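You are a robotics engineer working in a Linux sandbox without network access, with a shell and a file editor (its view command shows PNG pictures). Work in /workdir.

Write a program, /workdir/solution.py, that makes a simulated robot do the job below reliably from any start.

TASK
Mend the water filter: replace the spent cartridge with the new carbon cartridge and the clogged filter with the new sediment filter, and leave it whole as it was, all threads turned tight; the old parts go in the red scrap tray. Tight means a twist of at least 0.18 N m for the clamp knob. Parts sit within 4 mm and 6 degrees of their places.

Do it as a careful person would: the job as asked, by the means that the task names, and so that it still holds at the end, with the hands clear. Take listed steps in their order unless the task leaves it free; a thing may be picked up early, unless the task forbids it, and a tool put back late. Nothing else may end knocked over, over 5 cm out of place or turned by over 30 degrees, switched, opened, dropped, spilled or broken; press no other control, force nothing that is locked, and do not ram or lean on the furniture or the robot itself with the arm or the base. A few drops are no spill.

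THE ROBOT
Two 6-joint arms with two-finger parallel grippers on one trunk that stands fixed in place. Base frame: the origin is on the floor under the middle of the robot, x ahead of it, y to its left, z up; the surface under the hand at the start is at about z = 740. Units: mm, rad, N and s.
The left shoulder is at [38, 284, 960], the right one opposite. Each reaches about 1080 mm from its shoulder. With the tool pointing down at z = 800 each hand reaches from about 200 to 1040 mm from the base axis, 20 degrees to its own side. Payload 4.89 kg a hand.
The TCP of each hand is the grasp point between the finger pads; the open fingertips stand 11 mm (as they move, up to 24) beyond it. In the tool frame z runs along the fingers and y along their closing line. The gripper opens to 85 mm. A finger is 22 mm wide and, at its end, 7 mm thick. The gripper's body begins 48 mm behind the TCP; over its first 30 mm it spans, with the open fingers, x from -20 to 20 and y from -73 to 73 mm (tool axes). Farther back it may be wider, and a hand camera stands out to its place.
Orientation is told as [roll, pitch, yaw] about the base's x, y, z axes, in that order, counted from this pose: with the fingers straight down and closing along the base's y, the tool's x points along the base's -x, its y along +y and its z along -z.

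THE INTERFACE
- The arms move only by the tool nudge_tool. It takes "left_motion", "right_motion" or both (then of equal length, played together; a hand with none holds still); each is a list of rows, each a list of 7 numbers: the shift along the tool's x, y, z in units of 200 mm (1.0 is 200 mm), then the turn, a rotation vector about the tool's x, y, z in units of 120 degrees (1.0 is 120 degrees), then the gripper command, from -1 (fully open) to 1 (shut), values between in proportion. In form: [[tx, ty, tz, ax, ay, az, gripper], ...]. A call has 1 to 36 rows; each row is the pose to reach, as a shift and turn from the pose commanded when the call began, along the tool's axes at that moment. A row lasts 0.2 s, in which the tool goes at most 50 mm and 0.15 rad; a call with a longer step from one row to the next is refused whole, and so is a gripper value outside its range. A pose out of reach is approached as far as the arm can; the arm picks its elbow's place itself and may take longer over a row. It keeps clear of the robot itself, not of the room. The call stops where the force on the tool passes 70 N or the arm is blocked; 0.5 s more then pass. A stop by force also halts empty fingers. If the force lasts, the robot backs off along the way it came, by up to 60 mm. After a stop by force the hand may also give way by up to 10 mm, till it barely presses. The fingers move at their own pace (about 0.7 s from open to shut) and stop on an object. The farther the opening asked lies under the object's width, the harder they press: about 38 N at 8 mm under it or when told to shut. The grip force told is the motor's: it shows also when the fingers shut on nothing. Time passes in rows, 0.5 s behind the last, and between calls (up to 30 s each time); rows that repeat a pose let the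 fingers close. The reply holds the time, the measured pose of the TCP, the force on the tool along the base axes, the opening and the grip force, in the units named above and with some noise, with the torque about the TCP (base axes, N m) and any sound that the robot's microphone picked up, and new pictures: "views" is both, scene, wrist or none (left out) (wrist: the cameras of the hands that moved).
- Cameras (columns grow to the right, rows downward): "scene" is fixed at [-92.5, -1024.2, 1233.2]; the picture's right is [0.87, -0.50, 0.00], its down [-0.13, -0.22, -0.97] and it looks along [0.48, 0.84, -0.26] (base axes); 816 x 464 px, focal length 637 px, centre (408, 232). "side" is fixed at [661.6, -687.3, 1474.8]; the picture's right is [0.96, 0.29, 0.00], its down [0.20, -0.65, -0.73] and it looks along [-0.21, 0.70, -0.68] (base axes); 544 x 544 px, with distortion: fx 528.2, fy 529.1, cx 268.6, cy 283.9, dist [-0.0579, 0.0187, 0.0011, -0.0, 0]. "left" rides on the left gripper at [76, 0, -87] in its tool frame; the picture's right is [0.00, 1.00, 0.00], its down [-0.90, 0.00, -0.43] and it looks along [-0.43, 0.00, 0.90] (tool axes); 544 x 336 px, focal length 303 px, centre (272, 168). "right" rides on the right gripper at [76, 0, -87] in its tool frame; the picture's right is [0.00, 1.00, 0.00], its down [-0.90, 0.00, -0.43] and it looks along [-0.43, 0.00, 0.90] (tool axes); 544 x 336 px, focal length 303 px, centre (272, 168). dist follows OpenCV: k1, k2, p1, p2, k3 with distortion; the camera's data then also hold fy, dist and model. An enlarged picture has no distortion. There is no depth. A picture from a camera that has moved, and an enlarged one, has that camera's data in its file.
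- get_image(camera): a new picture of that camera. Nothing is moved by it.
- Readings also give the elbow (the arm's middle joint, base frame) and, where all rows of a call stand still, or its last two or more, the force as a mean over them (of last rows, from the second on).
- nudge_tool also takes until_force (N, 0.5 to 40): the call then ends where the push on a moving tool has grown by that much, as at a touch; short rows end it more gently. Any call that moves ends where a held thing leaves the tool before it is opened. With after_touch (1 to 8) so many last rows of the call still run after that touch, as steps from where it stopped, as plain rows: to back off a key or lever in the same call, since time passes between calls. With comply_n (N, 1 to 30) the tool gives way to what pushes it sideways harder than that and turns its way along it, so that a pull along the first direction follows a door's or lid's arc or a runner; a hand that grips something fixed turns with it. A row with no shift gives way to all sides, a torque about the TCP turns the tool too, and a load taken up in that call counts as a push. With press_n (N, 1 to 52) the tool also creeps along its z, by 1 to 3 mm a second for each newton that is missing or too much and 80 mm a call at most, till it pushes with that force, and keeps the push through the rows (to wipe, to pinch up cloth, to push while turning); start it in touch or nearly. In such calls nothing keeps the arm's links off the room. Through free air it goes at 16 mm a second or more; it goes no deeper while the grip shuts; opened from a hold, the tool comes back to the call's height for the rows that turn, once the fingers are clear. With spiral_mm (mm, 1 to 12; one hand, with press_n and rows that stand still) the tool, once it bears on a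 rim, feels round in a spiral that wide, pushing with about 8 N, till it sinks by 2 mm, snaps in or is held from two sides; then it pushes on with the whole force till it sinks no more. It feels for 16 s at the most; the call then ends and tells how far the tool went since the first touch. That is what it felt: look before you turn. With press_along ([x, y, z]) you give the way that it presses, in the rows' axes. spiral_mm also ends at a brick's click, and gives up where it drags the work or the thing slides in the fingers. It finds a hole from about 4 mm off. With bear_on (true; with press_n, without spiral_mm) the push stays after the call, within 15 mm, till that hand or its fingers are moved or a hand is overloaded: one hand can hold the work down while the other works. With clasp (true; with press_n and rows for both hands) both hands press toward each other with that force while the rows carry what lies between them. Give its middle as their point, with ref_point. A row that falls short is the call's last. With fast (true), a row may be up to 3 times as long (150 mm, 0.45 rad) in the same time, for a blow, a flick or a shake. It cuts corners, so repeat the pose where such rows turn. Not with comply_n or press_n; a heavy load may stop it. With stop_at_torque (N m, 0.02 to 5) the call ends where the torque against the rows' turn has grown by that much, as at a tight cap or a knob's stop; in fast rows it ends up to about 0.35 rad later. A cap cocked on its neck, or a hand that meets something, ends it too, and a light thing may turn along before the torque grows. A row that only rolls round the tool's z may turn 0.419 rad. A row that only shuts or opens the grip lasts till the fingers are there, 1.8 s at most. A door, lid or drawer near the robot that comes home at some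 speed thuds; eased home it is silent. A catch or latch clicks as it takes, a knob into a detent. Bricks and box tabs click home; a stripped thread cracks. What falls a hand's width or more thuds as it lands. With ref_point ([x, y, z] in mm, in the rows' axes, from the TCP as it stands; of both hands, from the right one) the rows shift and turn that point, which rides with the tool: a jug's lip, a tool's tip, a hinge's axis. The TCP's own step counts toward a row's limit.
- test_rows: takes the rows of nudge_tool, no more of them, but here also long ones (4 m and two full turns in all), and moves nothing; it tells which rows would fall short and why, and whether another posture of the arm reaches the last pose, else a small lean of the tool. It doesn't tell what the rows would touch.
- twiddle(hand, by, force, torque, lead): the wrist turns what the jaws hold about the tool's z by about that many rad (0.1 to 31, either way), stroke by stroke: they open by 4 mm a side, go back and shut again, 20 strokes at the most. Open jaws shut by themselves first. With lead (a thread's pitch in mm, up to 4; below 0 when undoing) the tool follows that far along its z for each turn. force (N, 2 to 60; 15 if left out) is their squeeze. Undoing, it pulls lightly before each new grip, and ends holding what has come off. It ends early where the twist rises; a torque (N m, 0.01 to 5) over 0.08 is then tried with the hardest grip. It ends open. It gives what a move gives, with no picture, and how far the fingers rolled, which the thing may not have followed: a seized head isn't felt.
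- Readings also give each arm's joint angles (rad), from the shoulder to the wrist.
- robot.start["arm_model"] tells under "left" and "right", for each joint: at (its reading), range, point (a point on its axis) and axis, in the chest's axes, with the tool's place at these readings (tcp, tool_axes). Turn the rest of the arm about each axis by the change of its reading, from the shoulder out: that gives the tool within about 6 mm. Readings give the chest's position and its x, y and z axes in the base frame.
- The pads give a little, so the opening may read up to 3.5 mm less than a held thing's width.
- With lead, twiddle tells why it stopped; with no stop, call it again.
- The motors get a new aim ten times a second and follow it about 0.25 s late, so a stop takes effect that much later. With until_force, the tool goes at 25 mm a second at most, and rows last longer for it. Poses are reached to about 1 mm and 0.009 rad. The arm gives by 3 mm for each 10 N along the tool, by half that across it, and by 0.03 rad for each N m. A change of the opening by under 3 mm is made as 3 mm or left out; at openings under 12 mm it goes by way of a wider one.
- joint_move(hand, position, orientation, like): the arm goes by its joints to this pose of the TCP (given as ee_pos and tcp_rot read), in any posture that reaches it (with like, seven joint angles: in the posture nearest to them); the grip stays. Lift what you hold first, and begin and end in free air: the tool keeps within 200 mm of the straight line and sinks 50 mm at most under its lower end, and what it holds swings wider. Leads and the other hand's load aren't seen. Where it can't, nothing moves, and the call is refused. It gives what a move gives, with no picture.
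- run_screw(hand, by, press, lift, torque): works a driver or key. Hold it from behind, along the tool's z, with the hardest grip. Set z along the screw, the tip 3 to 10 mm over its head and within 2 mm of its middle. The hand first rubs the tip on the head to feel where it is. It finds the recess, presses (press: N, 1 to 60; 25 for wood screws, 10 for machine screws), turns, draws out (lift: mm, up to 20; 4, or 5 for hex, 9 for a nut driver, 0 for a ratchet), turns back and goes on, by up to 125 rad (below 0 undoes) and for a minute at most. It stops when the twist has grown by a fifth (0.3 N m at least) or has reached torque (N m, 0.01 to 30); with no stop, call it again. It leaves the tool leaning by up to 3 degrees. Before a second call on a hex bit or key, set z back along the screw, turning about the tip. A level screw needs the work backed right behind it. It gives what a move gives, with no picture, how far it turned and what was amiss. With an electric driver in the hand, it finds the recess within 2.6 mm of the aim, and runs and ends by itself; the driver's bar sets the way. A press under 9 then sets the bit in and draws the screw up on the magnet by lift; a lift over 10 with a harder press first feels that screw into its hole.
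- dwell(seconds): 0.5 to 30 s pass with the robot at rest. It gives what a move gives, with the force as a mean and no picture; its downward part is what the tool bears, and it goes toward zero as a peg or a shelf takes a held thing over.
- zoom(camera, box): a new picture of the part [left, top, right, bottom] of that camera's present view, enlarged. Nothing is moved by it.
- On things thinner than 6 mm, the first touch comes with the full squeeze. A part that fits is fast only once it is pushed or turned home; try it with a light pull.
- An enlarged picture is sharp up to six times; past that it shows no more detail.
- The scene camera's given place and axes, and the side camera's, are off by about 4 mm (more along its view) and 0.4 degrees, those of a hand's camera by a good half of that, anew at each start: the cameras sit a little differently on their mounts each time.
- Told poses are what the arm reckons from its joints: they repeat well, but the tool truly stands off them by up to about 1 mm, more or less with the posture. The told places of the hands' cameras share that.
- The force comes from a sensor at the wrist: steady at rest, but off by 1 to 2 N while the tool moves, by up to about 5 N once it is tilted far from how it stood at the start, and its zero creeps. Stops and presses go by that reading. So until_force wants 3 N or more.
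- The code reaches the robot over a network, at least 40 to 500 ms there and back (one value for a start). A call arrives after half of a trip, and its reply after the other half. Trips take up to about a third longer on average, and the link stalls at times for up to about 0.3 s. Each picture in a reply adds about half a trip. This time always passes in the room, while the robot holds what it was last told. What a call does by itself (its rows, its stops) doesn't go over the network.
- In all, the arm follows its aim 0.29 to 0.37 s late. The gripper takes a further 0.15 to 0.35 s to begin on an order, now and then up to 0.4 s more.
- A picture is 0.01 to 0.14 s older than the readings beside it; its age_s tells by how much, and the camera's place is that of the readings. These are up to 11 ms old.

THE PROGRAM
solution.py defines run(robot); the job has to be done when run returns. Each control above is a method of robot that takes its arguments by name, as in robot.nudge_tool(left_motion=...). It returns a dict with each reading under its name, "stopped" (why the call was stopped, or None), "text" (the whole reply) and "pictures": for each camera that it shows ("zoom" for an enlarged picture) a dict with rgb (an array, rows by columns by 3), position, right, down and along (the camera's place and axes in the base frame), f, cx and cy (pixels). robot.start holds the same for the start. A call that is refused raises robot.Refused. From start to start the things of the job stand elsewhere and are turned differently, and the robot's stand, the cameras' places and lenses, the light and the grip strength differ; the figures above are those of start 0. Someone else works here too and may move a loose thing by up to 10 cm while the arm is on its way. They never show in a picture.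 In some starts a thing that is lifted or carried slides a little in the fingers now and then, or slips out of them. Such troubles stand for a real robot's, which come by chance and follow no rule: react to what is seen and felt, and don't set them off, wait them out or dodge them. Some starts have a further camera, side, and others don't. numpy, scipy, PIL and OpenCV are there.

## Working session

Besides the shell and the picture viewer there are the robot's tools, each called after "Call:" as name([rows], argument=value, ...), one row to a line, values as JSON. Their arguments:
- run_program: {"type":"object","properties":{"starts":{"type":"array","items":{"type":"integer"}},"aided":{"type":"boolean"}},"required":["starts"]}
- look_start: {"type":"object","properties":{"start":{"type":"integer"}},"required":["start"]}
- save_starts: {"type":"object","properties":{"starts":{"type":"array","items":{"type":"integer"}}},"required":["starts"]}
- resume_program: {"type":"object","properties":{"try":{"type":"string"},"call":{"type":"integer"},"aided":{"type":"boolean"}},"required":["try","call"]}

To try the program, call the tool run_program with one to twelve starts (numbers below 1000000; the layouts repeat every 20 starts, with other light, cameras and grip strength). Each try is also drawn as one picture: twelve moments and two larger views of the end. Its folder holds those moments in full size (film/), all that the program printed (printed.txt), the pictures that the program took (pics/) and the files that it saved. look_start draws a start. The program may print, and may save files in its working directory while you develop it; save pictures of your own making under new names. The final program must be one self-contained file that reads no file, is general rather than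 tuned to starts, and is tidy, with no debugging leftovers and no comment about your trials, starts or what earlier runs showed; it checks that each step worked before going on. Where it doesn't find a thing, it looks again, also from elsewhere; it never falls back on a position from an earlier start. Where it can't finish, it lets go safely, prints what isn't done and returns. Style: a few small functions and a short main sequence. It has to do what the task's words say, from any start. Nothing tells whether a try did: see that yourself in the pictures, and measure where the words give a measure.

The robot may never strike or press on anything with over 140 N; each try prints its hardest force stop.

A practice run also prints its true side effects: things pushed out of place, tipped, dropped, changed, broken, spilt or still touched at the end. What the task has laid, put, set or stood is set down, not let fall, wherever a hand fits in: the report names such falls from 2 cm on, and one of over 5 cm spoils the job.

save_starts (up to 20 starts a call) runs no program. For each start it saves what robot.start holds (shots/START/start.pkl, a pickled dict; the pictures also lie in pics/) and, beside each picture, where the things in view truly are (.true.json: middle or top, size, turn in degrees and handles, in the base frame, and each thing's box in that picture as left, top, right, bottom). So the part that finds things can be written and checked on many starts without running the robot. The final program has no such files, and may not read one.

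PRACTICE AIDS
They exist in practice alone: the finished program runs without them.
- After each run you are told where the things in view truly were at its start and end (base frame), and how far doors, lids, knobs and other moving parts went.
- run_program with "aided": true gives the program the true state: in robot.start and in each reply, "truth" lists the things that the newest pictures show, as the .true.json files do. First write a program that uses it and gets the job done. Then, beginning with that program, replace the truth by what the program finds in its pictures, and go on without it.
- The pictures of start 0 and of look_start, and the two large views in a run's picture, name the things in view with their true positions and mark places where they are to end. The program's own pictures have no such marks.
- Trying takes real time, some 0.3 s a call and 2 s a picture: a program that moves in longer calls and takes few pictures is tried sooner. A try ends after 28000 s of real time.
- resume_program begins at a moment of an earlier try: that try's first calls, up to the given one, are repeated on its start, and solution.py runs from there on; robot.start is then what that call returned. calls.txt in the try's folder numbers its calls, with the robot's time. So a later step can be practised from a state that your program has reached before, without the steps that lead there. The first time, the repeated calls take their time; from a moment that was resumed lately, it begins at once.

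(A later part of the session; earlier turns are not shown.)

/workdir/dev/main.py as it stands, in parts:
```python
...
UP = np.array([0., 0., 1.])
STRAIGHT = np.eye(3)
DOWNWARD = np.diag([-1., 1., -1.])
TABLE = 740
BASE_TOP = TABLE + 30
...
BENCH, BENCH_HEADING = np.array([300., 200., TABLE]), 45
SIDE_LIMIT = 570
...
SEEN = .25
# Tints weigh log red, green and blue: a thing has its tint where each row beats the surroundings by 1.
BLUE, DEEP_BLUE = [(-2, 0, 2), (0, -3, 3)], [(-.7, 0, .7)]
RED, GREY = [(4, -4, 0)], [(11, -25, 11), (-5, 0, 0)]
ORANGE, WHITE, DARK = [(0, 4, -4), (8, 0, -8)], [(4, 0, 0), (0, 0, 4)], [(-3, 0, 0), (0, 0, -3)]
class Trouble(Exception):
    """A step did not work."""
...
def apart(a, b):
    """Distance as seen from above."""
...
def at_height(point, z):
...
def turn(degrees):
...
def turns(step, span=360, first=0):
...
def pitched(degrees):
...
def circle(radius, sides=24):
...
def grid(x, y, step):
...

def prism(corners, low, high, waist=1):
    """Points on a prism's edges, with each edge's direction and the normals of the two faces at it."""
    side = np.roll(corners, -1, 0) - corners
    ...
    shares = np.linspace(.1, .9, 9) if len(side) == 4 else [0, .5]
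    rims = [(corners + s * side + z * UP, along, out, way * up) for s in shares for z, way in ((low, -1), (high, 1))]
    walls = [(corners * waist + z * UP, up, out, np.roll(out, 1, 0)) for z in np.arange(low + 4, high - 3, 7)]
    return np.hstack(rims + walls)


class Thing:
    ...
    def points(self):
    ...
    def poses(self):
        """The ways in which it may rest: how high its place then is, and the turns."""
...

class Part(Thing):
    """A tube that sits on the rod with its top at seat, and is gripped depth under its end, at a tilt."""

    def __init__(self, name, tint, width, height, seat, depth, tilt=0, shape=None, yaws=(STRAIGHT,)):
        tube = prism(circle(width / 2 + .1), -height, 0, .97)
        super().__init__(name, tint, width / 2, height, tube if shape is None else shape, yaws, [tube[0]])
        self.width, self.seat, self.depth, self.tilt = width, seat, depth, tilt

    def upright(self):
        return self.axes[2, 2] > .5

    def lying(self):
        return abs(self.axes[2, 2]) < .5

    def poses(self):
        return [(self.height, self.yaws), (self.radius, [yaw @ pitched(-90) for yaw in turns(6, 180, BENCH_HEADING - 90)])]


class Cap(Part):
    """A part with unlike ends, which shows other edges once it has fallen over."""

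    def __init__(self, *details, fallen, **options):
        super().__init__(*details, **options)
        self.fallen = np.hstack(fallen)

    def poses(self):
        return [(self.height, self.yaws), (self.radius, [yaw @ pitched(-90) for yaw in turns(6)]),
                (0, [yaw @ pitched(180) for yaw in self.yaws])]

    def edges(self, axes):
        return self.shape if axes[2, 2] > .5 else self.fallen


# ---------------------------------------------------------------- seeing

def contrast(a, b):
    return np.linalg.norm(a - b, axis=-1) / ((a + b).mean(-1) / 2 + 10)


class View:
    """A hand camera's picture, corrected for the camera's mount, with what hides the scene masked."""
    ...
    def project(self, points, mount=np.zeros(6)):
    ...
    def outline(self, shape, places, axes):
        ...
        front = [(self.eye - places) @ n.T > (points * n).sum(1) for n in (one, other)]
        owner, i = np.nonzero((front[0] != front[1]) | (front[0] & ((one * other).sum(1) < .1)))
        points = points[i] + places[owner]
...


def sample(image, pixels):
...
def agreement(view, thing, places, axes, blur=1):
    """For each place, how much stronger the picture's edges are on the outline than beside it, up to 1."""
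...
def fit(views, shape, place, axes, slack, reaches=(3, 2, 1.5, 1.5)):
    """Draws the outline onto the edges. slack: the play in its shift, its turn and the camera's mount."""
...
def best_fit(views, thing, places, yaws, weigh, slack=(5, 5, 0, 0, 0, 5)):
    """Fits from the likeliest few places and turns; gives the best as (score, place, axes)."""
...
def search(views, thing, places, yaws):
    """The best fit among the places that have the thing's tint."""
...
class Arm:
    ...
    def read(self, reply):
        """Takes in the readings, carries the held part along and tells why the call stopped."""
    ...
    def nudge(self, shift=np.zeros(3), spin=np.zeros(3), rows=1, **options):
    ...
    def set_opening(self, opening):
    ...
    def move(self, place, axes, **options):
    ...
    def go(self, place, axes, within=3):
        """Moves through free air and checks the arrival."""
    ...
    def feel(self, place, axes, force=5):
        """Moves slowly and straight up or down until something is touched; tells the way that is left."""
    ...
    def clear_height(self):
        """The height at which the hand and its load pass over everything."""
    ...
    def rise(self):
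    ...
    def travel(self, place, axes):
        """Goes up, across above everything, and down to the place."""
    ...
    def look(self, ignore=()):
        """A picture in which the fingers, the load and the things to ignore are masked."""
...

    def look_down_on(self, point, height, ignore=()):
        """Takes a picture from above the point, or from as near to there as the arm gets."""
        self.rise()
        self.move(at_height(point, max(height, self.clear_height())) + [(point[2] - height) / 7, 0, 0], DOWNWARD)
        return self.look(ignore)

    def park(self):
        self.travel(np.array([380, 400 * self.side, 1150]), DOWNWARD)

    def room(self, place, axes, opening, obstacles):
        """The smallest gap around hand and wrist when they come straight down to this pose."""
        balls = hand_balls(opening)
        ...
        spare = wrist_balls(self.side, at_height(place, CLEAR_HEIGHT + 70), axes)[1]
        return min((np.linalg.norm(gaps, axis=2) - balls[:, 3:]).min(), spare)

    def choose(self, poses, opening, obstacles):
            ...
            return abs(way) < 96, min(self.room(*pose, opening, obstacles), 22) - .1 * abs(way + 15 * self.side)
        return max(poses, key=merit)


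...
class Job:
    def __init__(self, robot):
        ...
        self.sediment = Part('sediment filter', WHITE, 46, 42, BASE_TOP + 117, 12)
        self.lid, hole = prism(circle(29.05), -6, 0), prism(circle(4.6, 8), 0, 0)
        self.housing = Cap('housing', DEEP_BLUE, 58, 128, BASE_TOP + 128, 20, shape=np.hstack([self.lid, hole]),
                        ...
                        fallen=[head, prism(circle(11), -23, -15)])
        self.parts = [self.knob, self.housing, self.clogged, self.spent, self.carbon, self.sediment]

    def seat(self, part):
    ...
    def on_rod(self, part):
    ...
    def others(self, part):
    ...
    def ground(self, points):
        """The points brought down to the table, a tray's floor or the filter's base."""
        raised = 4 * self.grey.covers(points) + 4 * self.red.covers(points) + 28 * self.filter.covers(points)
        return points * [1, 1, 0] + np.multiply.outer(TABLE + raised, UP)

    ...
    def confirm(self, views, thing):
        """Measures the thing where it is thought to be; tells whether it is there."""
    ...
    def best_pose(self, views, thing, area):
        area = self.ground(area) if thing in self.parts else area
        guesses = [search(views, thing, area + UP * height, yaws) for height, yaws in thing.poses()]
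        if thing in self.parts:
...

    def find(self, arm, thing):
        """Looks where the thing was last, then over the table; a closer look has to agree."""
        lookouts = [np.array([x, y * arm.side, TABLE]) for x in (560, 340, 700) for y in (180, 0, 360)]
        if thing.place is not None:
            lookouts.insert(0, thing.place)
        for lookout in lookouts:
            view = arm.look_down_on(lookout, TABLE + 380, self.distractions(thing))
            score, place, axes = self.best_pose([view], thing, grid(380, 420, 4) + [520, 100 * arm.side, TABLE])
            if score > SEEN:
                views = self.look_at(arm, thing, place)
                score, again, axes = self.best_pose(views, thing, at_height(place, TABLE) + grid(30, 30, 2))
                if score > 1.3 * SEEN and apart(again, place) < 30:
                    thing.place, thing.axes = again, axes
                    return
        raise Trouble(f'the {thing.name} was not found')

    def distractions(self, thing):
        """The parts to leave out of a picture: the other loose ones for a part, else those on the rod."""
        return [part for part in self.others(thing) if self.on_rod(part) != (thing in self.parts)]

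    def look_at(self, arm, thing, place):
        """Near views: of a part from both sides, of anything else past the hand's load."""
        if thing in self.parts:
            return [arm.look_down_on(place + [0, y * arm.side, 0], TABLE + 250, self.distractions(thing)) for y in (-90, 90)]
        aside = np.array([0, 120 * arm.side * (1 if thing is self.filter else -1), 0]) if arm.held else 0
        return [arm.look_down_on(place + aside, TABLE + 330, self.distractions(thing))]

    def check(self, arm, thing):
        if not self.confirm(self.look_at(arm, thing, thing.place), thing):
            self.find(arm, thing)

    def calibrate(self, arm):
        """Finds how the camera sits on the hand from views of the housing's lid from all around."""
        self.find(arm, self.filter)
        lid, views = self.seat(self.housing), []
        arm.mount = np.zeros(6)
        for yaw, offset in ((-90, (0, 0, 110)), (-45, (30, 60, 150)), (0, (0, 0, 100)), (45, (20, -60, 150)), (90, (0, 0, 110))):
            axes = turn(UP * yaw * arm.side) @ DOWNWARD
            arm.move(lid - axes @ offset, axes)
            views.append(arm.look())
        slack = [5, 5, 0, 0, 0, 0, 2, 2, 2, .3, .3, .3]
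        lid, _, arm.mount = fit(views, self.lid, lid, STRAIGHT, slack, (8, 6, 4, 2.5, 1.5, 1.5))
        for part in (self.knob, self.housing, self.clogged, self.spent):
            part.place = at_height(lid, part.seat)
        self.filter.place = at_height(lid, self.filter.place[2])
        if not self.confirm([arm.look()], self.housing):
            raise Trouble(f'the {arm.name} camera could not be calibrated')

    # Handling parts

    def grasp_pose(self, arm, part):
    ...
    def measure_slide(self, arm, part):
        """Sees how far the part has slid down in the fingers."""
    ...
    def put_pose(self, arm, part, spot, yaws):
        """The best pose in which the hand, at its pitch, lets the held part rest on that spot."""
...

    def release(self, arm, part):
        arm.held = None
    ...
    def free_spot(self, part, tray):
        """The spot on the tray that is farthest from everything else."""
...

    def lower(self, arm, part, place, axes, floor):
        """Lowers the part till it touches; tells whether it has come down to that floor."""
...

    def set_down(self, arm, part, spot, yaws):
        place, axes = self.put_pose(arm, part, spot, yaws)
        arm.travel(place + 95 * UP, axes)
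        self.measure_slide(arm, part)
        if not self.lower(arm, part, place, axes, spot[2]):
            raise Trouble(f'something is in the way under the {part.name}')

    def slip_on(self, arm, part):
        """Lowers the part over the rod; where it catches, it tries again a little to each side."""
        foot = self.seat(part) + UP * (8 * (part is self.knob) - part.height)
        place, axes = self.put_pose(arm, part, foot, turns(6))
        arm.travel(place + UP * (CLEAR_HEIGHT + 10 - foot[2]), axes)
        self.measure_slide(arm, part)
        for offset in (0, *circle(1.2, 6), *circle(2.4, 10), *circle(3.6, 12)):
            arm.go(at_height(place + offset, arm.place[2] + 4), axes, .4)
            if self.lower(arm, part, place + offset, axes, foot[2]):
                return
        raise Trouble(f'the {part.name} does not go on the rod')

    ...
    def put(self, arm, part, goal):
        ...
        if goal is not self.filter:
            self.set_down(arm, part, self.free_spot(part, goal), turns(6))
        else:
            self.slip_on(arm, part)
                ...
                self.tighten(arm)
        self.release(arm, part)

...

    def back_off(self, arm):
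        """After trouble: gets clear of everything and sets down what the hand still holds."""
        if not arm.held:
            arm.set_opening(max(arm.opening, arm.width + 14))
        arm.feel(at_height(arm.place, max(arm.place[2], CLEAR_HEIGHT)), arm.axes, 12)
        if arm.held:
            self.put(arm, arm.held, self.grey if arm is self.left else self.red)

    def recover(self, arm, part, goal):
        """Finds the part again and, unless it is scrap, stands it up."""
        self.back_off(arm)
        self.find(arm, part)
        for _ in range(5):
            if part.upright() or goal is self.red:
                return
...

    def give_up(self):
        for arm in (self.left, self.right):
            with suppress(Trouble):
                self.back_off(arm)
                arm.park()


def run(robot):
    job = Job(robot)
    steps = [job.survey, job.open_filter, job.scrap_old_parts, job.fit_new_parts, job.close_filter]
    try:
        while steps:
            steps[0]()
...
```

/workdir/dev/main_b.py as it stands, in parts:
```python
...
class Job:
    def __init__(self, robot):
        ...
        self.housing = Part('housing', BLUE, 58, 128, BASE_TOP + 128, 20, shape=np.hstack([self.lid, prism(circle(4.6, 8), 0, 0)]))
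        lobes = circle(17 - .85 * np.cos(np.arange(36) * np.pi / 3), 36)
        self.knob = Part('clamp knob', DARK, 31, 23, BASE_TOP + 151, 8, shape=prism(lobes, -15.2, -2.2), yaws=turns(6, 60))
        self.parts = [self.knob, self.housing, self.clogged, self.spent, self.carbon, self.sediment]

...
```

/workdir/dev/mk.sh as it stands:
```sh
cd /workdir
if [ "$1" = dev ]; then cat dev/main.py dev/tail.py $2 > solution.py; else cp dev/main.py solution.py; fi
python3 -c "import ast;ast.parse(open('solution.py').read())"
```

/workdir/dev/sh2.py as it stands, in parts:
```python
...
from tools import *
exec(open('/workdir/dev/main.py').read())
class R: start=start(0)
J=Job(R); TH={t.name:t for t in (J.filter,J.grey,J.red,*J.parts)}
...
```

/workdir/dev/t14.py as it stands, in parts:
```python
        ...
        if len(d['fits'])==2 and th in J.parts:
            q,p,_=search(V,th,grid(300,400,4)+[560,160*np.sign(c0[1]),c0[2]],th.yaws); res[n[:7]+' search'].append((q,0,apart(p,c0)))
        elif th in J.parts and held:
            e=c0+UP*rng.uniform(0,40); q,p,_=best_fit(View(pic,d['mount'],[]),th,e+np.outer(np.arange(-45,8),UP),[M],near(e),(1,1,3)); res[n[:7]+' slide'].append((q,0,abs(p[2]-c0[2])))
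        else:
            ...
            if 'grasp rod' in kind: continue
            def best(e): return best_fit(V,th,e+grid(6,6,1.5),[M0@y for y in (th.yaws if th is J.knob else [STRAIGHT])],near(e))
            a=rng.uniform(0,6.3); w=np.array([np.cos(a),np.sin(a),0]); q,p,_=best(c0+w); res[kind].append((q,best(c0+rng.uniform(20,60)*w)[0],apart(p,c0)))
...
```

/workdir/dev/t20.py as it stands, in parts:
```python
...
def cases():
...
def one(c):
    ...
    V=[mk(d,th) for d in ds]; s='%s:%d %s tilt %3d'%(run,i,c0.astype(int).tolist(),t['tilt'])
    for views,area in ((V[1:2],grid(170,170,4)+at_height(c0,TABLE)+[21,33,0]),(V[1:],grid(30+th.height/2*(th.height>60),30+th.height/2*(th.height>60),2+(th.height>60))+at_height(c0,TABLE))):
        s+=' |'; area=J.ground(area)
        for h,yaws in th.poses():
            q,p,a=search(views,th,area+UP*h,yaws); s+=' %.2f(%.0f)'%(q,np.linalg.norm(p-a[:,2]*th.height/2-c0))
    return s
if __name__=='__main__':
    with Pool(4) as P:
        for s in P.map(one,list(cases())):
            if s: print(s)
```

```bash
cd /workdir; python3 - <<'E'
import pickle,cv2,numpy as np,glob
ims=[]
for f in ('020_start9','020_start7','020_start4'):
  D=pickle.load(open(f'runs/{f}/data.pkl','rb')); row=[]
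  for i in (42,43,44,45):
    d=D[i]; t=[t for t in d['truth'] if t['name']=='clamp knob'][0]; pic=d['pic']; r=np.array(t['centre'])-pic['position']; z=r@np.array(pic['along'])
    u=pic['cx']+pic['f']*(r@np.array(pic['right']))/z; v=pic['cy']+pic['f']*(r@np.array(pic['down']))/z
    im=cv2.imdecode(pic['rgb'],1)[...,::-1].copy(); s=int(32*303/z)
    im=cv2.getRectSubPix(im,(2*s,2*s),(float(u),float(v))); im=(255*(im/255.)**.5).astype(np.uint8); row.append(cv2.resize(im,(220,220),interpolation=cv2.INTER_CUBIC)); print(f,i,r.round())
  ims.append(np.hstack(row))
cv2.imwrite('v.png',np.vstack(ims))
E
```

```text
020_start9 42 [ 128.   21. -456.]
020_start9 43 [ 110.   90. -326.]
020_start9 44 [ 110.  -89. -325.]
020_start9 45 [ 165.   -0. -214.]
020_start7 42 [ 128.    1. -456.]
020_start7 43 [ 110.   90. -327.]
020_start7 44 [ 110.  -47. -327.]
020_start7 45 [ 110.  -46. -327.]
020_start4 42 [ 128.   52. -447.]
020_start4 43 [ 109.   89. -317.]
020_start4 44 [ 109.  -90. -318.]
020_start4 45 [ 166.    0. -205.]
```

View /workdir/v.png

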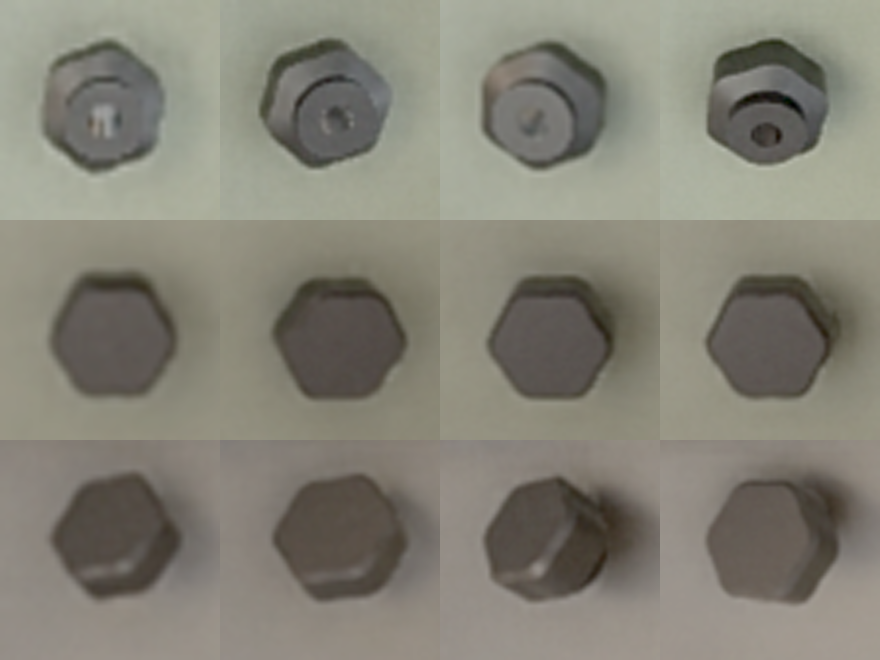

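```bash
cd /workdir/dev; export OMP_NUM_THREADS=1; cat > t22.py <<'E'
import sys; sys.argv=['x','']
exec(open("t20.py").read().rsplit("if __name__",1)[0])
res={}
for f in sorted(glob.glob('../runs/0[12][056790]_*/data.pkl')):
    if '010_' in f: continue
    for i,d in enumerate(pickle.load(open(f,'rb'))):
        for t in d['truth'] or []:
            if t['name']=='clamp knob' and t['centre'][2]<765 and d['mount'].any() and d['w']>60 and d['R'][2,2]<-.99 and apart(d['p'],np.array(t['centre']))<130 and d['p'][2]>950:
                V=mk(d,J.knob); top=np.array(t['centre'])+UP*11.5; px=V.project(top+grid(7,7,2))
                if sample(V.free,V.project(top+circle(22))).min()<1: continue
                c=sample(V.rgb,px); res.setdefault(t['tilt']//20*20,[]).append(round(float(contrast(c,c.mean(0)).max()),2))
for k,v in res.items(): print(k,sorted(v))
ims=[]
for run,i,ds in cases():
    if ds[1]['tag'][0]!='housing': continue
    th=J.housing
    for n,(p,a) in ds[1]['known'].items(): TH[n].place,TH[n].axes=p,a
    t=[t for t in ds[-1]['truth'] if t['name']=='clear housing'][0]; c0=np.array(t['centre'],float)
    if t['tilt']<5: continue
    V=[mk(d,th) for d in ds[1:]]; h,yaws=th.poses()[1]
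    sc=[(np.mean([agreement(v,th,(c0+a[:,2]*64)[None],a,2)[0] for v in V]),k) for k,a in enumerate(yaws)]
    for q,k in sorted(sc)[-1:]:
      for a in (yaws[k],yaws[(k+30)%60]):
        p,a,_=fit(V,th.fallen,c0+a[:,2]*64,a,(5,5,0,0,0,5)); v=V[1]; L=np.log(v.rgb)@np.float32([-1,0,1])
        inn=sample(L,v.project(p+(circle(23,12)-3*UP)@a.T)); out=np.median(sample(L,v.project(p+circle(52,12))))
        print(run,[round(agreement(v,th,p[None],a)[0],2) for v in V],'lead',np.round(np.percentile(inn-out,[20,50,80]),2))
    im=cv2.imdecode(ds[2]['pic']['rgb'],1); u=V[1].project(c0); ims.append(cv2.resize(cv2.getRectSubPix(im,(170,170),tuple(map(float,u))),(340,340),interpolation=cv2.INTER_CUBIC))
sheet(ims,4,'/workdir/v.png')
E
python3 t22.py
```

```text
Traceback (most recent call last):
  File "/workdir/dev/t22.py", line 9, in <module>
    V=mk(d,J.knob); top=np.array(t['centre'])+UP*11.5; px=V.project(top+grid(7,7,2))
  File "<string>", line 16, in mk
  File "<string>", line 44, in apart
TypeError: unsupported operand type(s) for -: 'float' and 'NoneType'
```

View /workdir/v.png

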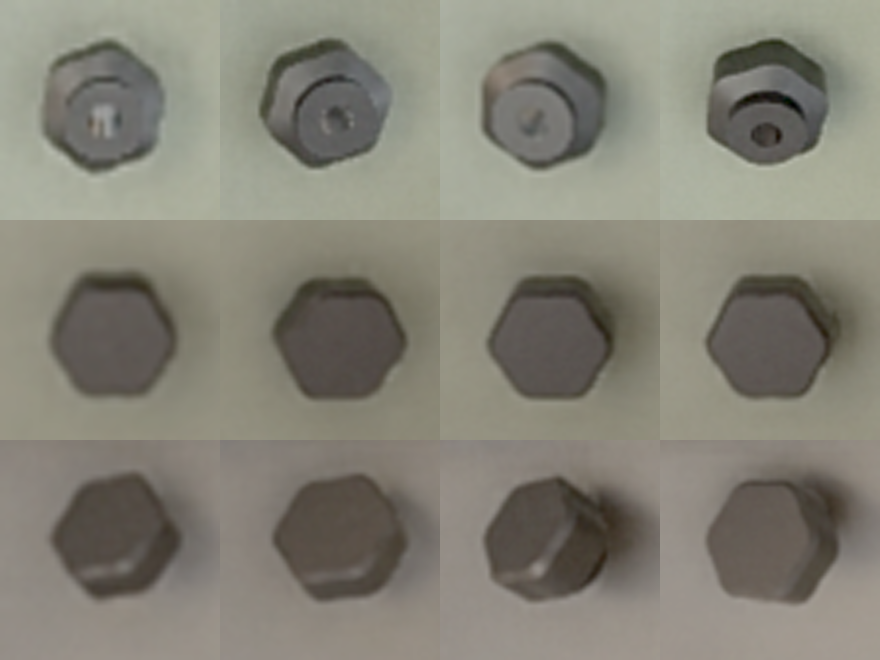

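```bash
cd /workdir/dev; export OMP_NUM_THREADS=1; sed -i 's/^res={}/res={}; J.filter.place=np.zeros(3)/' t22.py; python3 t22.py
```

```text
0 [0.07, 0.08, 0.08, 0.09, 0.09, 0.1, 0.1, 0.13, 0.14, 0.15, 0.56, 0.63]
80 [0.42, 0.63, 0.65, 0.66, 0.68, 0.71, 0.75, 0.75, 0.78, 0.78, 0.79, 0.83, 0.84, 0.84, 0.85, 0.91, 0.93, 0.96, 0.99, 0.99, 1.02, 1.05, 1.07, 1.07, 1.07, 1.13, 1.22, 1.23, 1.23, 1.3, 1.3, 1.36, 1.57]
40 [0.48, 0.55, 0.58, 0.79, 1.01, 1.24, 1.28]
180 [0.59, 0.63, 0.67, 0.69, 0.76, 1.01, 1.05]
020_start10 [np.float64(0.49), np.float64(0.55), np.float64(0.47)] lead [0.24 0.28 0.34]
020_start10 [np.float64(0.48), np.float64(0.52), np.float64(0.48)] lead [0.3  0.71 1.14]
020_start11 [np.float64(0.31), np.float64(0.2), np.float64(0.19)] lead [0.32 0.36 0.39]
020_start11 [np.float64(0.29), np.float64(0.22), np.float64(0.16)] lead [0.52 0.91 1.24]
020_start6 [np.float64(0.44), np.float64(0.41), np.float64(0.46)] lead [0.15 0.16 0.23]
020_start6 [np.float64(0.43), np.float64(0.39), np.float64(0.45)] lead [0.16 0.21 0.54]
020_start7 [np.float64(0.53), np.float64(0.52), np.float64(0.57)] lead [0.18 0.22 0.27]
020_start7 [np.float64(0.49), np.float64(0.46), np.float64(0.5)] lead [0.24 0.3  0.41]
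```

```bash
cd /workdir; python3 - <<'E'
s=open('dev/main.py').read()
def rep(a,b,n=1):
    global s
    assert s.count(a)==n,(s.count(a),a)
    s=s.replace(a,b)
def between(a,b,new):
    global s
    i=s.index(a); j=s.index(b,i); s=s[:i]+new+s[j:]
rep("BLUE, DEEP_BLUE = [(-2, 0, 2), (0, -3, 3)], [(-.7, 0, .7)]","BLUE, PALE_BLUE = [(-2, 0, 2), (0, -3, 3)], [(-4, 0, 4)]")
rep("def prism(corners, low, high, waist=1):\n    \"\"\"Points on a prism's edges, with each edge's direction and the normals of the two faces at it.\"\"\"",
    "def prism(corners, low, high, waist=1, spacing=7, bevel=0):\n    \"\"\"Points on a prism's edges, with each edge's direction and the normals of the two faces at it.\"\"\"")
rep("along, out, way * up) for s","along, out, way * up + bevel * out) for s")
rep("np.arange(low + 4, high - 3, 7)","np.arange(low + spacing * .57, high - spacing * .43, spacing)")
between("class Part(Thing):","# ---------------------------------------------------------------- seeing",'''class Part(Thing):
    """A tube that sits on the rod with its top at seat, and is gripped depth under that top, at a tilt."""
    lying_turns = [yaw @ pitched(-90) for yaw in turns(6, 180, BENCH_HEADING - 90)]

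    def __init__(self, name, tint, width, height, seat, depth, tilt=0):
        tube = prism(circle(width / 2 + .1), -height, 0, .97)
        super().__init__(name, tint, width / 2, height, tube, [STRAIGHT])
        self.width, self.seat, self.depth, self.tilt, self.fallen_shape = width, seat, depth, tilt, tube

    def upright(self):
        return self.axes[2, 2] > .5

    def lying(self):
        return abs(self.axes[2, 2]) < .5

    def poses(self):
        return [(self.height, self.yaws), (self.radius, self.lying_turns)]

    def edges(self, axes):
        return self.shape if axes[2, 2] > .5 else self.fallen_shape

    def reversed_in(self, view):
        """Whether the picture shows its ends the other way round."""
        return False

    def reverse(self):
        self.place, self.axes = self.place - self.axes[:, 2] * self.height, self.axes @ pitched(180)


class Housing(Part):
    """A clear tube with a blue lid."""
    lid = prism(circle(29.05), -6, 0)

    def __init__(self):
        super().__init__('housing', PALE_BLUE, 58, 128, BASE_TOP + 128, 20)
        self.shape = np.hstack([self.lid, prism(circle(4.6, 8), 0, 0)])
        self.fallen_shape = prism(circle(29.3, 12), -128, 0, spacing=4, bevel=.2)

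    def reversed_in(self, view):
        ends = self.place - np.add.outer([0, self.height], np.arange(-10, 10))[..., None] * self.axes[:, 2]
        rgb = sample(view.rgb, view.project(ends))
        return self.lying() and (rgb[..., 2] / rgb[..., 0]).max(1).argmax() == 1


class Knob(Part):
    """A six-lobed head with a plain top, on a neck with a threaded hole."""
    lying_turns = [yaw @ pitched(-90) for yaw in turns(6)]

    def __init__(self):
        super().__init__('clamp knob', DARK, 31, 23, BASE_TOP + 151, 8)
        self.shape, self.yaws = prism(circle(17 - .85 * np.cos(np.arange(36) * np.pi / 3), 36), -15.2, -2.2), turns(6, 60)
        head, neck = (prism(circle(r, 12), low, high, spacing=3, bevel=.2) for r, low, high in ((17, -15.2, -2.2), (11, -23, -15)))
        self.fallen_shape = np.hstack([head, neck[:, neck[0, :, 2] < -15]])

    def reversed_in(self, view):
        rgb = sample(view.rgb, view.project(self.place + grid(7, 7, 2)))
        return self.upright() and contrast(rgb, rgb.mean(0)).max() > .3


''')
between("        self.lid, hole = prism(","        self.parts = [","        self.housing, self.knob = Housing(), Knob()\n")
rep("fit(views, self.lid, lid,","fit(views, Housing.lid, lid,")
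rep("return self.confirm","return self.confirm",0)
# arm
between("    def look_down_on(","    def room(",'''    def look_down_on(self, point, height, ignore=()):
        """Takes a picture from above the point, or from as near to there as the arm may go."""
        place = at_height(point, max(height, self.clear_height())) + [(point[2] - height) / 7, 0, 0]
        self.rise()
        self.move(np.clip(place, [260, -350, 0], [800, 350, 1200]), DOWNWARD)
        return self.look(ignore)

    def park(self):
        self.travel(np.array([380, 350 * self.side, 1150]), DOWNWARD)

''')
rep("return min((np.linalg.norm(gaps, axis=2) - balls[:, 3:]).min(), spare)",
    "return min((np.linalg.norm(gaps, axis=2) - balls[:, 3:]).min(), spare, SIDE_LIMIT - (balls[:, 1] + balls[:, 3]).max())")
rep("        return max(poses, key=merit)\n","""        best = max(poses, key=merit)
        if self.room(*best, opening, obstacles) < -10:
            raise Trouble(f'there is no room for the {self.name} hand')
        return best
""")
between("    def find(","    def calibrate(",'''    def find(self, arm, thing):
        """Looks where the thing was last, then over the table; a closer look has to agree."""
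        lookouts, area = [np.array([x, y * arm.side, TABLE]) for x in (560, 340, 700) for y in (180, 0, 360)], grid(300, 360, 4)
        if thing.place is not None:
            lookouts, area = sorted([thing.place, *lookouts], key=lambda p: apart(p, thing.place)), grid(180, 180, 4)
        ignore = [part for part in self.others(thing) if thing in self.parts and not self.on_rod(part)]
        for lookout in lookouts:
            view = arm.look_down_on(lookout, TABLE + 380, ignore)
            score, place, _ = self.best_pose([view], thing, lookout + area)
            if score > SEEN:
                views = self.look_at(arm, thing, place, ignore)
                score, again, axes = self.best_pose(views, thing, place + grid(30, 30, 2))
                if score > 1.3 * SEEN and apart(again, place) < 30:
                    thing.place, thing.axes = again, axes
                    if thing in self.parts and all(map(thing.reversed_in, views)):
                        thing.reverse()
                    return
        raise Trouble(f'the {thing.name} was not found')

    def look_at(self, arm, thing, place, ignore):
        """Near views: of a part from two sides, of anything else past the hand's load."""
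        if thing in self.parts:
            return [arm.look_down_on(place + [0, y * arm.side, 0], TABLE + 290, ignore) for y in (-130, 50)]
        aside = np.array([0, 120 * arm.side * (1 if thing is self.filter else -1), 0]) if arm.held else 0
        return [arm.look_down_on(place + aside, TABLE + 330, ignore)]

    def check(self, arm, thing):
        """Measures a tray or the filter again; the parts on the rod go along with the filter."""
        stack = [part for part in self.parts if self.on_rod(part) and part is not arm.held]
        if not self.confirm(self.look_at(arm, thing, thing.place, stack), thing):
            self.find(arm, thing)
        for part in stack:
            part.place = at_height(self.filter.place, part.place[2])

''')
rep("area = self.ground(area) if thing in self.parts else area\n","area = area[area[:, 0] < 820]\n        area = self.ground(area) if thing in self.parts else area * [1, 1, 0] + TABLE * UP\n")
rep("""        self.back_off(arm)
        self.find(arm, part)
        for _ in range(5):""","""        self.back_off(arm)
        self.check(arm, self.filter)
        self.find(arm, part)
        for _ in range(5):""")
open('dev/main.py','w').write(s)
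E
cd dev; export OMP_NUM_THREADS=1; sed -i 's/(V\[1:\],grid/(V[2:],grid/' t20.py
python3 - <<'E'
s=open('t20.py').read()
s=s.replace("""        for h,yaws in th.poses():
            q,p,a=search(views,th,area+UP*h,yaws); s+=' %.2f(%.0f)'%(q,np.linalg.norm(p-a[:,2]*th.height/2-c0))
""","""        g=[]
        for h,yaws in th.poses():
            q,p,a=search(views,th,area+UP*h,yaws); s+=' %.2f(%.0f)'%(q,np.linalg.norm(p-a[:,2]*th.height/2-c0)); g.append((q,p,a))
    _,th.place,th.axes=max(g,key=lambda x:x[0]); s+=' rev %s'%[bool(th.reversed_in(v)) for v in views]
    if all(map(th.reversed_in,views)): th.reverse()
    im=cv2.imdecode(ds[2]['pic']['rgb'],1); im=cv2.resize(im,None,fx=2,fy=2); draw(im,V[2],th.edges(th.axes),th.place,th.axes,s=2); cv2.circle(im,tuple((V[2].project(th.place)*2).astype(int).tolist()),4,(255,0,0),-1)
    cv2.imwrite('/tmp/f_%s_%s.png'%(th.name[:4],run),cv2.getRectSubPix(im,(300,300),tuple(map(float,V[2].project(c0)*2)))[...,::-1])
""").replace("Pool(4)","Pool(2)")
open('t20.py','w').write(s)
E
rm -f /tmp/f_*; for p in hous clamp; do echo $p; timeout 280 python3 t20.py $p; done; python3 - <<'E'
import sys,glob,cv2; sys.path.insert(0,'..')
from tools import *
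sheet([cv2.imread(f)[...,::-1] for f in sorted(glob.glob('/tmp/f_*'))],5,'/workdir/v.png')
E
```

```text
hous
020_start10:48 [451, 354, 769] tilt  90 | 0.17(110) 0.62(1) | 0.07(43) 0.53(1) rev [True, False]
020_start11:48 [405, 290, 769] tilt  90 | 0.25(55) 0.31(24) | 0.07(50) 0.24(5) rev [True, False]
020_start4:48 [598, 230, 808] tilt   0 | 0.82(0) 0.39(166) | 0.77(0) 0.32(93) rev [False, False]
020_start6:48 [390, 103, 769] tilt  90 | 0.11(60) 0.43(2) | 0.06(76) 0.42(1) rev [False, False]
020_start7:48 [565, 553, 769] tilt  90 | 0.22(39) 0.73(1) | 0.21(40) 0.73(4) rev [False, False]
020_start9:48 [357, 250, 804] tilt   0 | 0.81(0) 0.22(35) | 0.78(1) 0.20(101) rev [False, False]
clamp
020_start10:42 [769, 211, 759] tilt  90 | 0.70(4) 0.74(2) | 0.29(4) 0.77(1) rev [False, False]
020_start11:42 [361, 313, 755] tilt  90 | 0.66(4) 0.74(2) | 0.42(4) 0.59(2) rev [False, False]
020_start3:42 [274, 160, 755] tilt  90 | 0.67(4) 0.79(1) | 0.39(5) 0.83(1) rev [False, False]
020_start4:42 [506, 280, 759] tilt  56 | 0.89(4) 0.87(6) | 0.50(4) 0.60(3) rev [False, False]
020_start6:42 [677, 306, 759] tilt  90 | 0.66(5) 0.77(4) | 0.39(4) 0.61(1) rev [False, False]
020_start7:42 [503, 400, 751] tilt   0 | 0.90(1) 0.86(6) | 0.63(1) 0.61(6) rev [False, False]
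020_start9:42 [266, 138, 751] tilt 180 | 0.88(3) 0.87(8) | 0.57(2) 0.51(5) rev [True, True]
```

View /workdir/v.png

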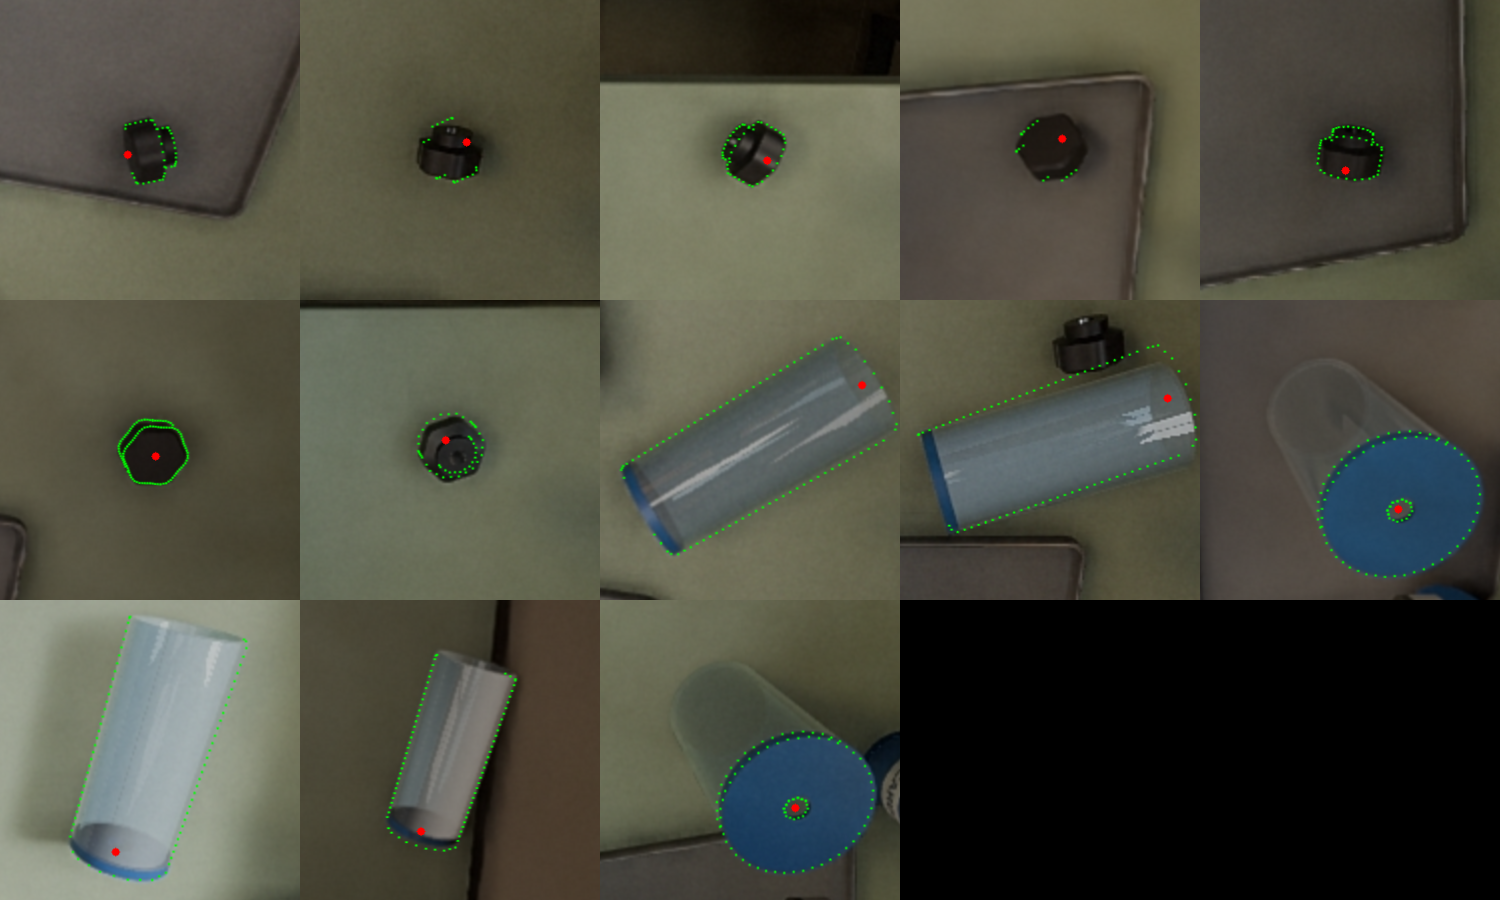

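```bash
cd /workdir; python3 - <<'E'
s=open('dev/main.py').read()
def rep(a,b,n=1):
    global s
    assert s.count(a)==n,(s.count(a),a)
    s=s.replace(a,b)
rep('''spacing=7, bevel=0):
    """Points on a prism's edges, with each edge's direction and the normals of the two faces at it."""''','''spacing=7, blunt=False):
    """Points on a prism's edges, with each edge's direction and the normals of the two faces at it.

    A blunt rim shows only against the background, a sharp one also between its faces.
    """''')
rep("way * up + bevel * out","way * up + blunt * out / 100")
rep("(one * other).sum(1) < .1)","(one * other).sum(1) < .001)")
rep("spacing=4, bevel=.2)","spacing=4, blunt=True)")
rep("spacing=3, bevel=.2)","spacing=3, blunt=True)")
rep("        self.shape, self.yaws = prism(circle(17 - .85 * np.cos(np.arange(36) * np.pi / 3), 36), -15.2, -2.2), turns(6, 60)\n",
"        lobes = circle(17 - .85 * np.cos(np.arange(36) * np.pi / 3), 36)\n        self.shape, self.yaws = prism(lobes, -15.2, -2.2, blunt=True), turns(6, 60)\n")
rep("ends = self.place - np.add.outer","ends = self.place + UP * self.radius - np.add.outer")
rep("        super().__init__('clamp knob', DARK, 31, 23, BASE_TOP + 151, 8)\n","        super().__init__('clamp knob', DARK, 31, 23, BASE_TOP + 151, 8)\n")
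open('dev/main.py','w').write(s)
t=open('dev/t14.py').read()
t=t.replace("search(V,th,","search([V],th,").replace("best_fit(View(pic,d['mount'],[]),","best_fit([View(pic,d['mount'],[])],").replace("best_fit(V,th,","best_fit([V],th,")
open('dev/t14.py','w').write(t)
E
cd dev; export OMP_NUM_THREADS=1; (python3 t14.py '01[567]_*' > /tmp/t14.txt &) ; for p in hous clamp; do echo $p; timeout 280 python3 t20.py $p; done; sleep 100; cat /tmp/t14.txt
```

```text
hous
020_start10:48 [451, 354, 769] tilt  90 | 0.17(110) 0.61(1) | 0.07(43) 0.53(1) rev [True, True]
020_start11:48 [405, 290, 769] tilt  90 | 0.25(55) 0.35(8) | 0.07(50) 0.29(5) rev [True, True]
020_start4:48 [598, 230, 808] tilt   0 | 0.82(0) 0.30(166) | 0.77(0) 0.30(93) rev [False, False]
020_start6:48 [390, 103, 769] tilt  90 | 0.11(60) 0.41(3) | 0.06(76) 0.41(1) rev [False, False]
020_start7:48 [565, 553, 769] tilt  90 | 0.22(39) 0.72(1) | 0.21(40) 0.69(2) rev [False, False]
020_start9:48 [357, 250, 804] tilt   0 | 0.81(0) 0.21(67) | 0.78(1) 0.19(47) rev [False, False]
clamp
020_start10:42 [769, 211, 759] tilt  90 | 0.58(4) 0.74(1) | 0.37(6) 0.76(1) rev [False, False]
020_start11:42 [361, 313, 755] tilt  90 | 0.49(4) 0.68(1) | 0.45(4) 0.54(1) rev [False, False]
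020_start3:42 [274, 160, 755] tilt  90 | 0.51(4) 0.74(1) | 0.45(5) 0.80(1) rev [False, False]
020_start4:42 [506, 280, 759] tilt  56 | 0.90(4) 0.53(4) | 0.73(4) 0.52(3) rev [True, True]
020_start6:42 [677, 306, 759] tilt  90 | 0.56(5) 0.71(1) | 0.35(6) 0.61(1) rev [False, False]
020_start7:42 [503, 400, 751] tilt   0 | 0.91(1) 0.60(6) | 0.90(1) 0.55(6) rev [False, False]
020_start9:42 [266, 138, 751] tilt 180 | 0.90(1) 0.63(7) | 0.87(2) 0.45(6) rev [True, True]
carbon  grasp      16  q 0.24 0.63 | false 0.27  err 0.8 1.8
carbon  hover      17  q 0.56 0.71 | false 0.13  err 0.8 5.0
carbon  hover rod  15  q 0.64 0.71 | false 0.26  err 1.1 1.8
carbon  search     38  q 0.53 0.66 | false 0.00  err 0.8 2.0
carbon  slide      27  q 0.38 0.61 | false 0.00  err 0.6 26.9
clamp k grasp      10  q 0.26 0.67 | false 0.19  err 1.1 2.2
clamp k hover      28  q 0.42 0.73 | false 0.28  err 0.7 1.2
clamp k hover rod  26  q 0.46 0.80 | false 0.22  err 0.7 1.5
clamp k search      6  q 0.68 0.73 | false 0.00  err 1.0 2.2
clamp k slide      29  q 0.45 0.56 | false 0.00  err 0.5 1.5
clogged hover      17  q 0.56 0.66 | false 0.13  err 0.6 1.8
clogged hover rod  17  q 0.65 0.75 | false 0.11  err 1.0 1.7
clogged slide      17  q 0.52 0.66 | false 0.00  err 0.7 2.2
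grey tr held       109  q 0.31 0.46 | false 0.51  err 1.5 4.0
grey tr hover      41  q 0.53 0.69 | false 0.36  err 1.5 2.9
housing grasp      13  q 0.41 0.55 | false 0.16  err 0.8 1.3
housing hover      30  q 0.72 0.78 | false 0.16  err 0.7 1.8
housing hover rod  67  q 0.37 0.60 | false 0.19  err 0.7 2.0
housing slide      32  q 0.24 0.43 | false 0.00  err 0.8 8.1
red tra held       17  q 0.66 0.73 | false 0.20  err 1.1 2.8
red tra hover      59  q 0.21 0.67 | false 0.27  err 1.2 3.7
sedimen grasp      15  q 0.17 0.50 | false 0.12  err 0.9 3.2
sedimen hover      19  q 0.16 0.70 | false 0.13  err 1.1 2.5
sedimen hover rod  16  q 0.49 0.60 | false 0.13  err 0.8 1.8
sedimen search     43  q 0.58 0.75 | false 0.00  err 1.2 2.4
sedimen slide      35  q 0.40 0.52 | false 0.00  err 1.1 2.3
spent c hover      16  q 0.64 0.76 | false 0.22  err 1.2 2.6
spent c hover rod  19  q 0.52 0.65 | false 0.29  err 1.3 2.5
spent c search      4  q 0.27 0.43 | false 0.00  err 2.3 208.8
spent c slide      23  q 0.55 0.69 | false 0.00  err 0.7 1.5
water f held       37  q 0.26 0.66 | false 0.28  err 0.9 3.0
water f hover      16  q 0.37 0.69 | false 0.10  err 0.9 3.2
['21:64 water 0.26', '23:59 housi 0.24', '26:70 sedim 0.17', '34:67 water 0.28', '38:32 housi 0.27', '38:42 spent 0.27', '38:74 clamp 0.26', '39:54 sedim 0.25', '26:41 carbo 0.24', '26:48 sedim 0.16', '29:39 red t 0.21', '39:41 carbo 0.26']
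```

```bash
cd /workdir; python3 - <<'E'
s=open('dev/main.py').read()
def rep(a,b,n=1):
    global s
    assert s.count(a)==n,(s.count(a),a)
    s=s.replace(a,b)
def between(a,b,new):
    global s
    i=s.index(a); j=s.index(b,i); s=s[:i]+new+s[j:]
rep("28 * self.filter.covers","30 * self.filter.covers")
between("    def calibrate(","    # Handling parts",'''    def calibrate(self, arm):
        """Finds how the camera sits on the hand from views of the housing's lid from all around."""
        for _ in range(3):
            self.find(arm, self.filter)
            lid, views, arm.mount = self.seat(self.housing), [], np.zeros(6)
            for yaw, offset in ((-90, (0, 0, 110)), (-45, (30, 60, 150)), (0, (0, 0, 100)), (45, (20, -60, 150)), (90, (0, 0, 110))):
                axes = turn(UP * yaw * arm.side) @ DOWNWARD
                arm.move(lid - axes @ offset, axes)
                views.append(arm.look())
            slack = [5, 5, 0, 0, 0, 0, 2, 2, 2, .3, .3, .3]
            lid, _, arm.mount = fit(views, Housing.lid, lid, STRAIGHT, slack, (8, 6, 4, 2.5, 1.5, 1.5))
            self.filter.place = at_height(lid, self.filter.place[2])
            for part in (self.knob, self.housing, self.clogged, self.spent):
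                part.place = self.seat(part)
            if self.confirm([arm.look()], self.housing):
                return
        raise Trouble(f'the {arm.name} camera could not be calibrated')

''')
between("    def release(","    def lower(",'''    def release(self, arm):
        arm.held = None
        arm.set_opening(max(arm.opening, arm.width + 14))
        arm.feel(arm.place + 45 * UP, arm.axes)
        arm.move(arm.place + 35 * UP, arm.axes)

''')
between("    def set_down(","    def slip_on(",'''    def set_down(self, arm, part, spot, yaws):
        place, axes = self.put_pose(arm, part, spot, yaws)
        arm.travel(place + 95 * UP, axes)
        self.measure_slide(arm, part)
        return self.lower(arm, part, place, axes, spot[2])

    def set_on_tray(self, arm, part, tray):
        """Sets the part on the spot that is farthest from everything else; if that is blocked, on the next."""
        spots = self.ground((grid(45, 75, 15) if tray is self.grey else grid(36, 0, 72)) @ tray.axes.T + tray.place)
        others = np.vstack([thing.points() for thing in (self.filter, *self.others(part))])
        gaps = apart(spots[:, None], others).min(1)
        for _ in range(2):
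            spot = spots[gaps.argmax()]
            if self.set_down(arm, part, spot, turns(6)):
                return
            gaps = np.minimum(gaps, 25 + apart(spots, spot) / 3)

''')
rep("            self.set_down(arm, part, self.free_spot(part, goal), turns(6))\n","            self.set_on_tray(arm, part, goal)\n")
rep("self.release(arm, part)","self.release(arm)",2)
between("    def back_off(","    def recover(",'''    def back_off(self, arm):
        """After trouble: sets what the hand still holds on a tray, or lets go of it where it is stuck."""
        if arm.held and arm.feel(at_height(arm.place, arm.clear_height()), arm.axes, 12) < 40:
            return self.put(arm, arm.held, self.grey if arm is self.left else self.red)
        self.release(arm)

''')
between("    def give_up(","def run(",'''    def give_up(self):
        for arm in (self.left, self.right):
            with suppress(Trouble):
                self.back_off(arm)
            with suppress(Trouble):
                if arm.held:
                    arm.feel(at_height(arm.place, TABLE), arm.axes)
                    self.release(arm)
                arm.park()


''')
open('dev/main.py','w').write(s)
E
cat > dev/x4.py <<'E'

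_lift = Job.lift
def lift(self, arm, part, pitch):
    _lift(self, arm, part, pitch)
    if 'rng' not in STATE:
        STATE['rng'] = np.random.default_rng(int(abs(self.filter.place[0]) * 100)); STATE['n'] = 0
        STATE['which'] = STATE['rng'].choice(8, 2, replace=False, p=np.array([3, .5, 2, .5, 3, 2, 2, 2]) / 15); STATE['done'] = []
    rng = STATE['rng']
    key = (part.name, self.on_rod(part) or part.place[2] > 915 and apart(part.place, self.filter.place) < 10)
    order = [('clamp knob', True), ('housing', True), ('clogged filter', True), ('spent cartridge', True), ('carbon cartridge', False), ('sediment filter', False), ('housing', False), ('clamp knob', False)]
    if key in order and order.index(key) in STATE['which'] and key not in STATE['done']:
        STATE['done'].append(key)
        tip = turn(np.append(rng.uniform(-9, 9, 2), 0)) if not key[1] or part is self.knob else STRAIGHT
        arm.move(arm.place + UP * rng.uniform(35, 90) * (not key[1] or part is self.knob) + (rng.uniform(-8, 8, 3) if key[1] else 0), tip @ arm.axes)
        arm.held = None; arm.set_opening(85); arm.opening = part.width - 12; arm.nudge(rows=4)
        raise Trouble('TEST DROP ' + part.name)
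Job.lift = lift
E
sh dev/mk.sh dev dev/x4.py; grep -ho "room [-0-9.]*" runs/01[567]_*/log.txt | cut -d' ' -f2 | sort -n | head -5 | tr '\n' ' '
```

```text
-9.44 -5.49 -5.12 -2.22 -1.2 
```

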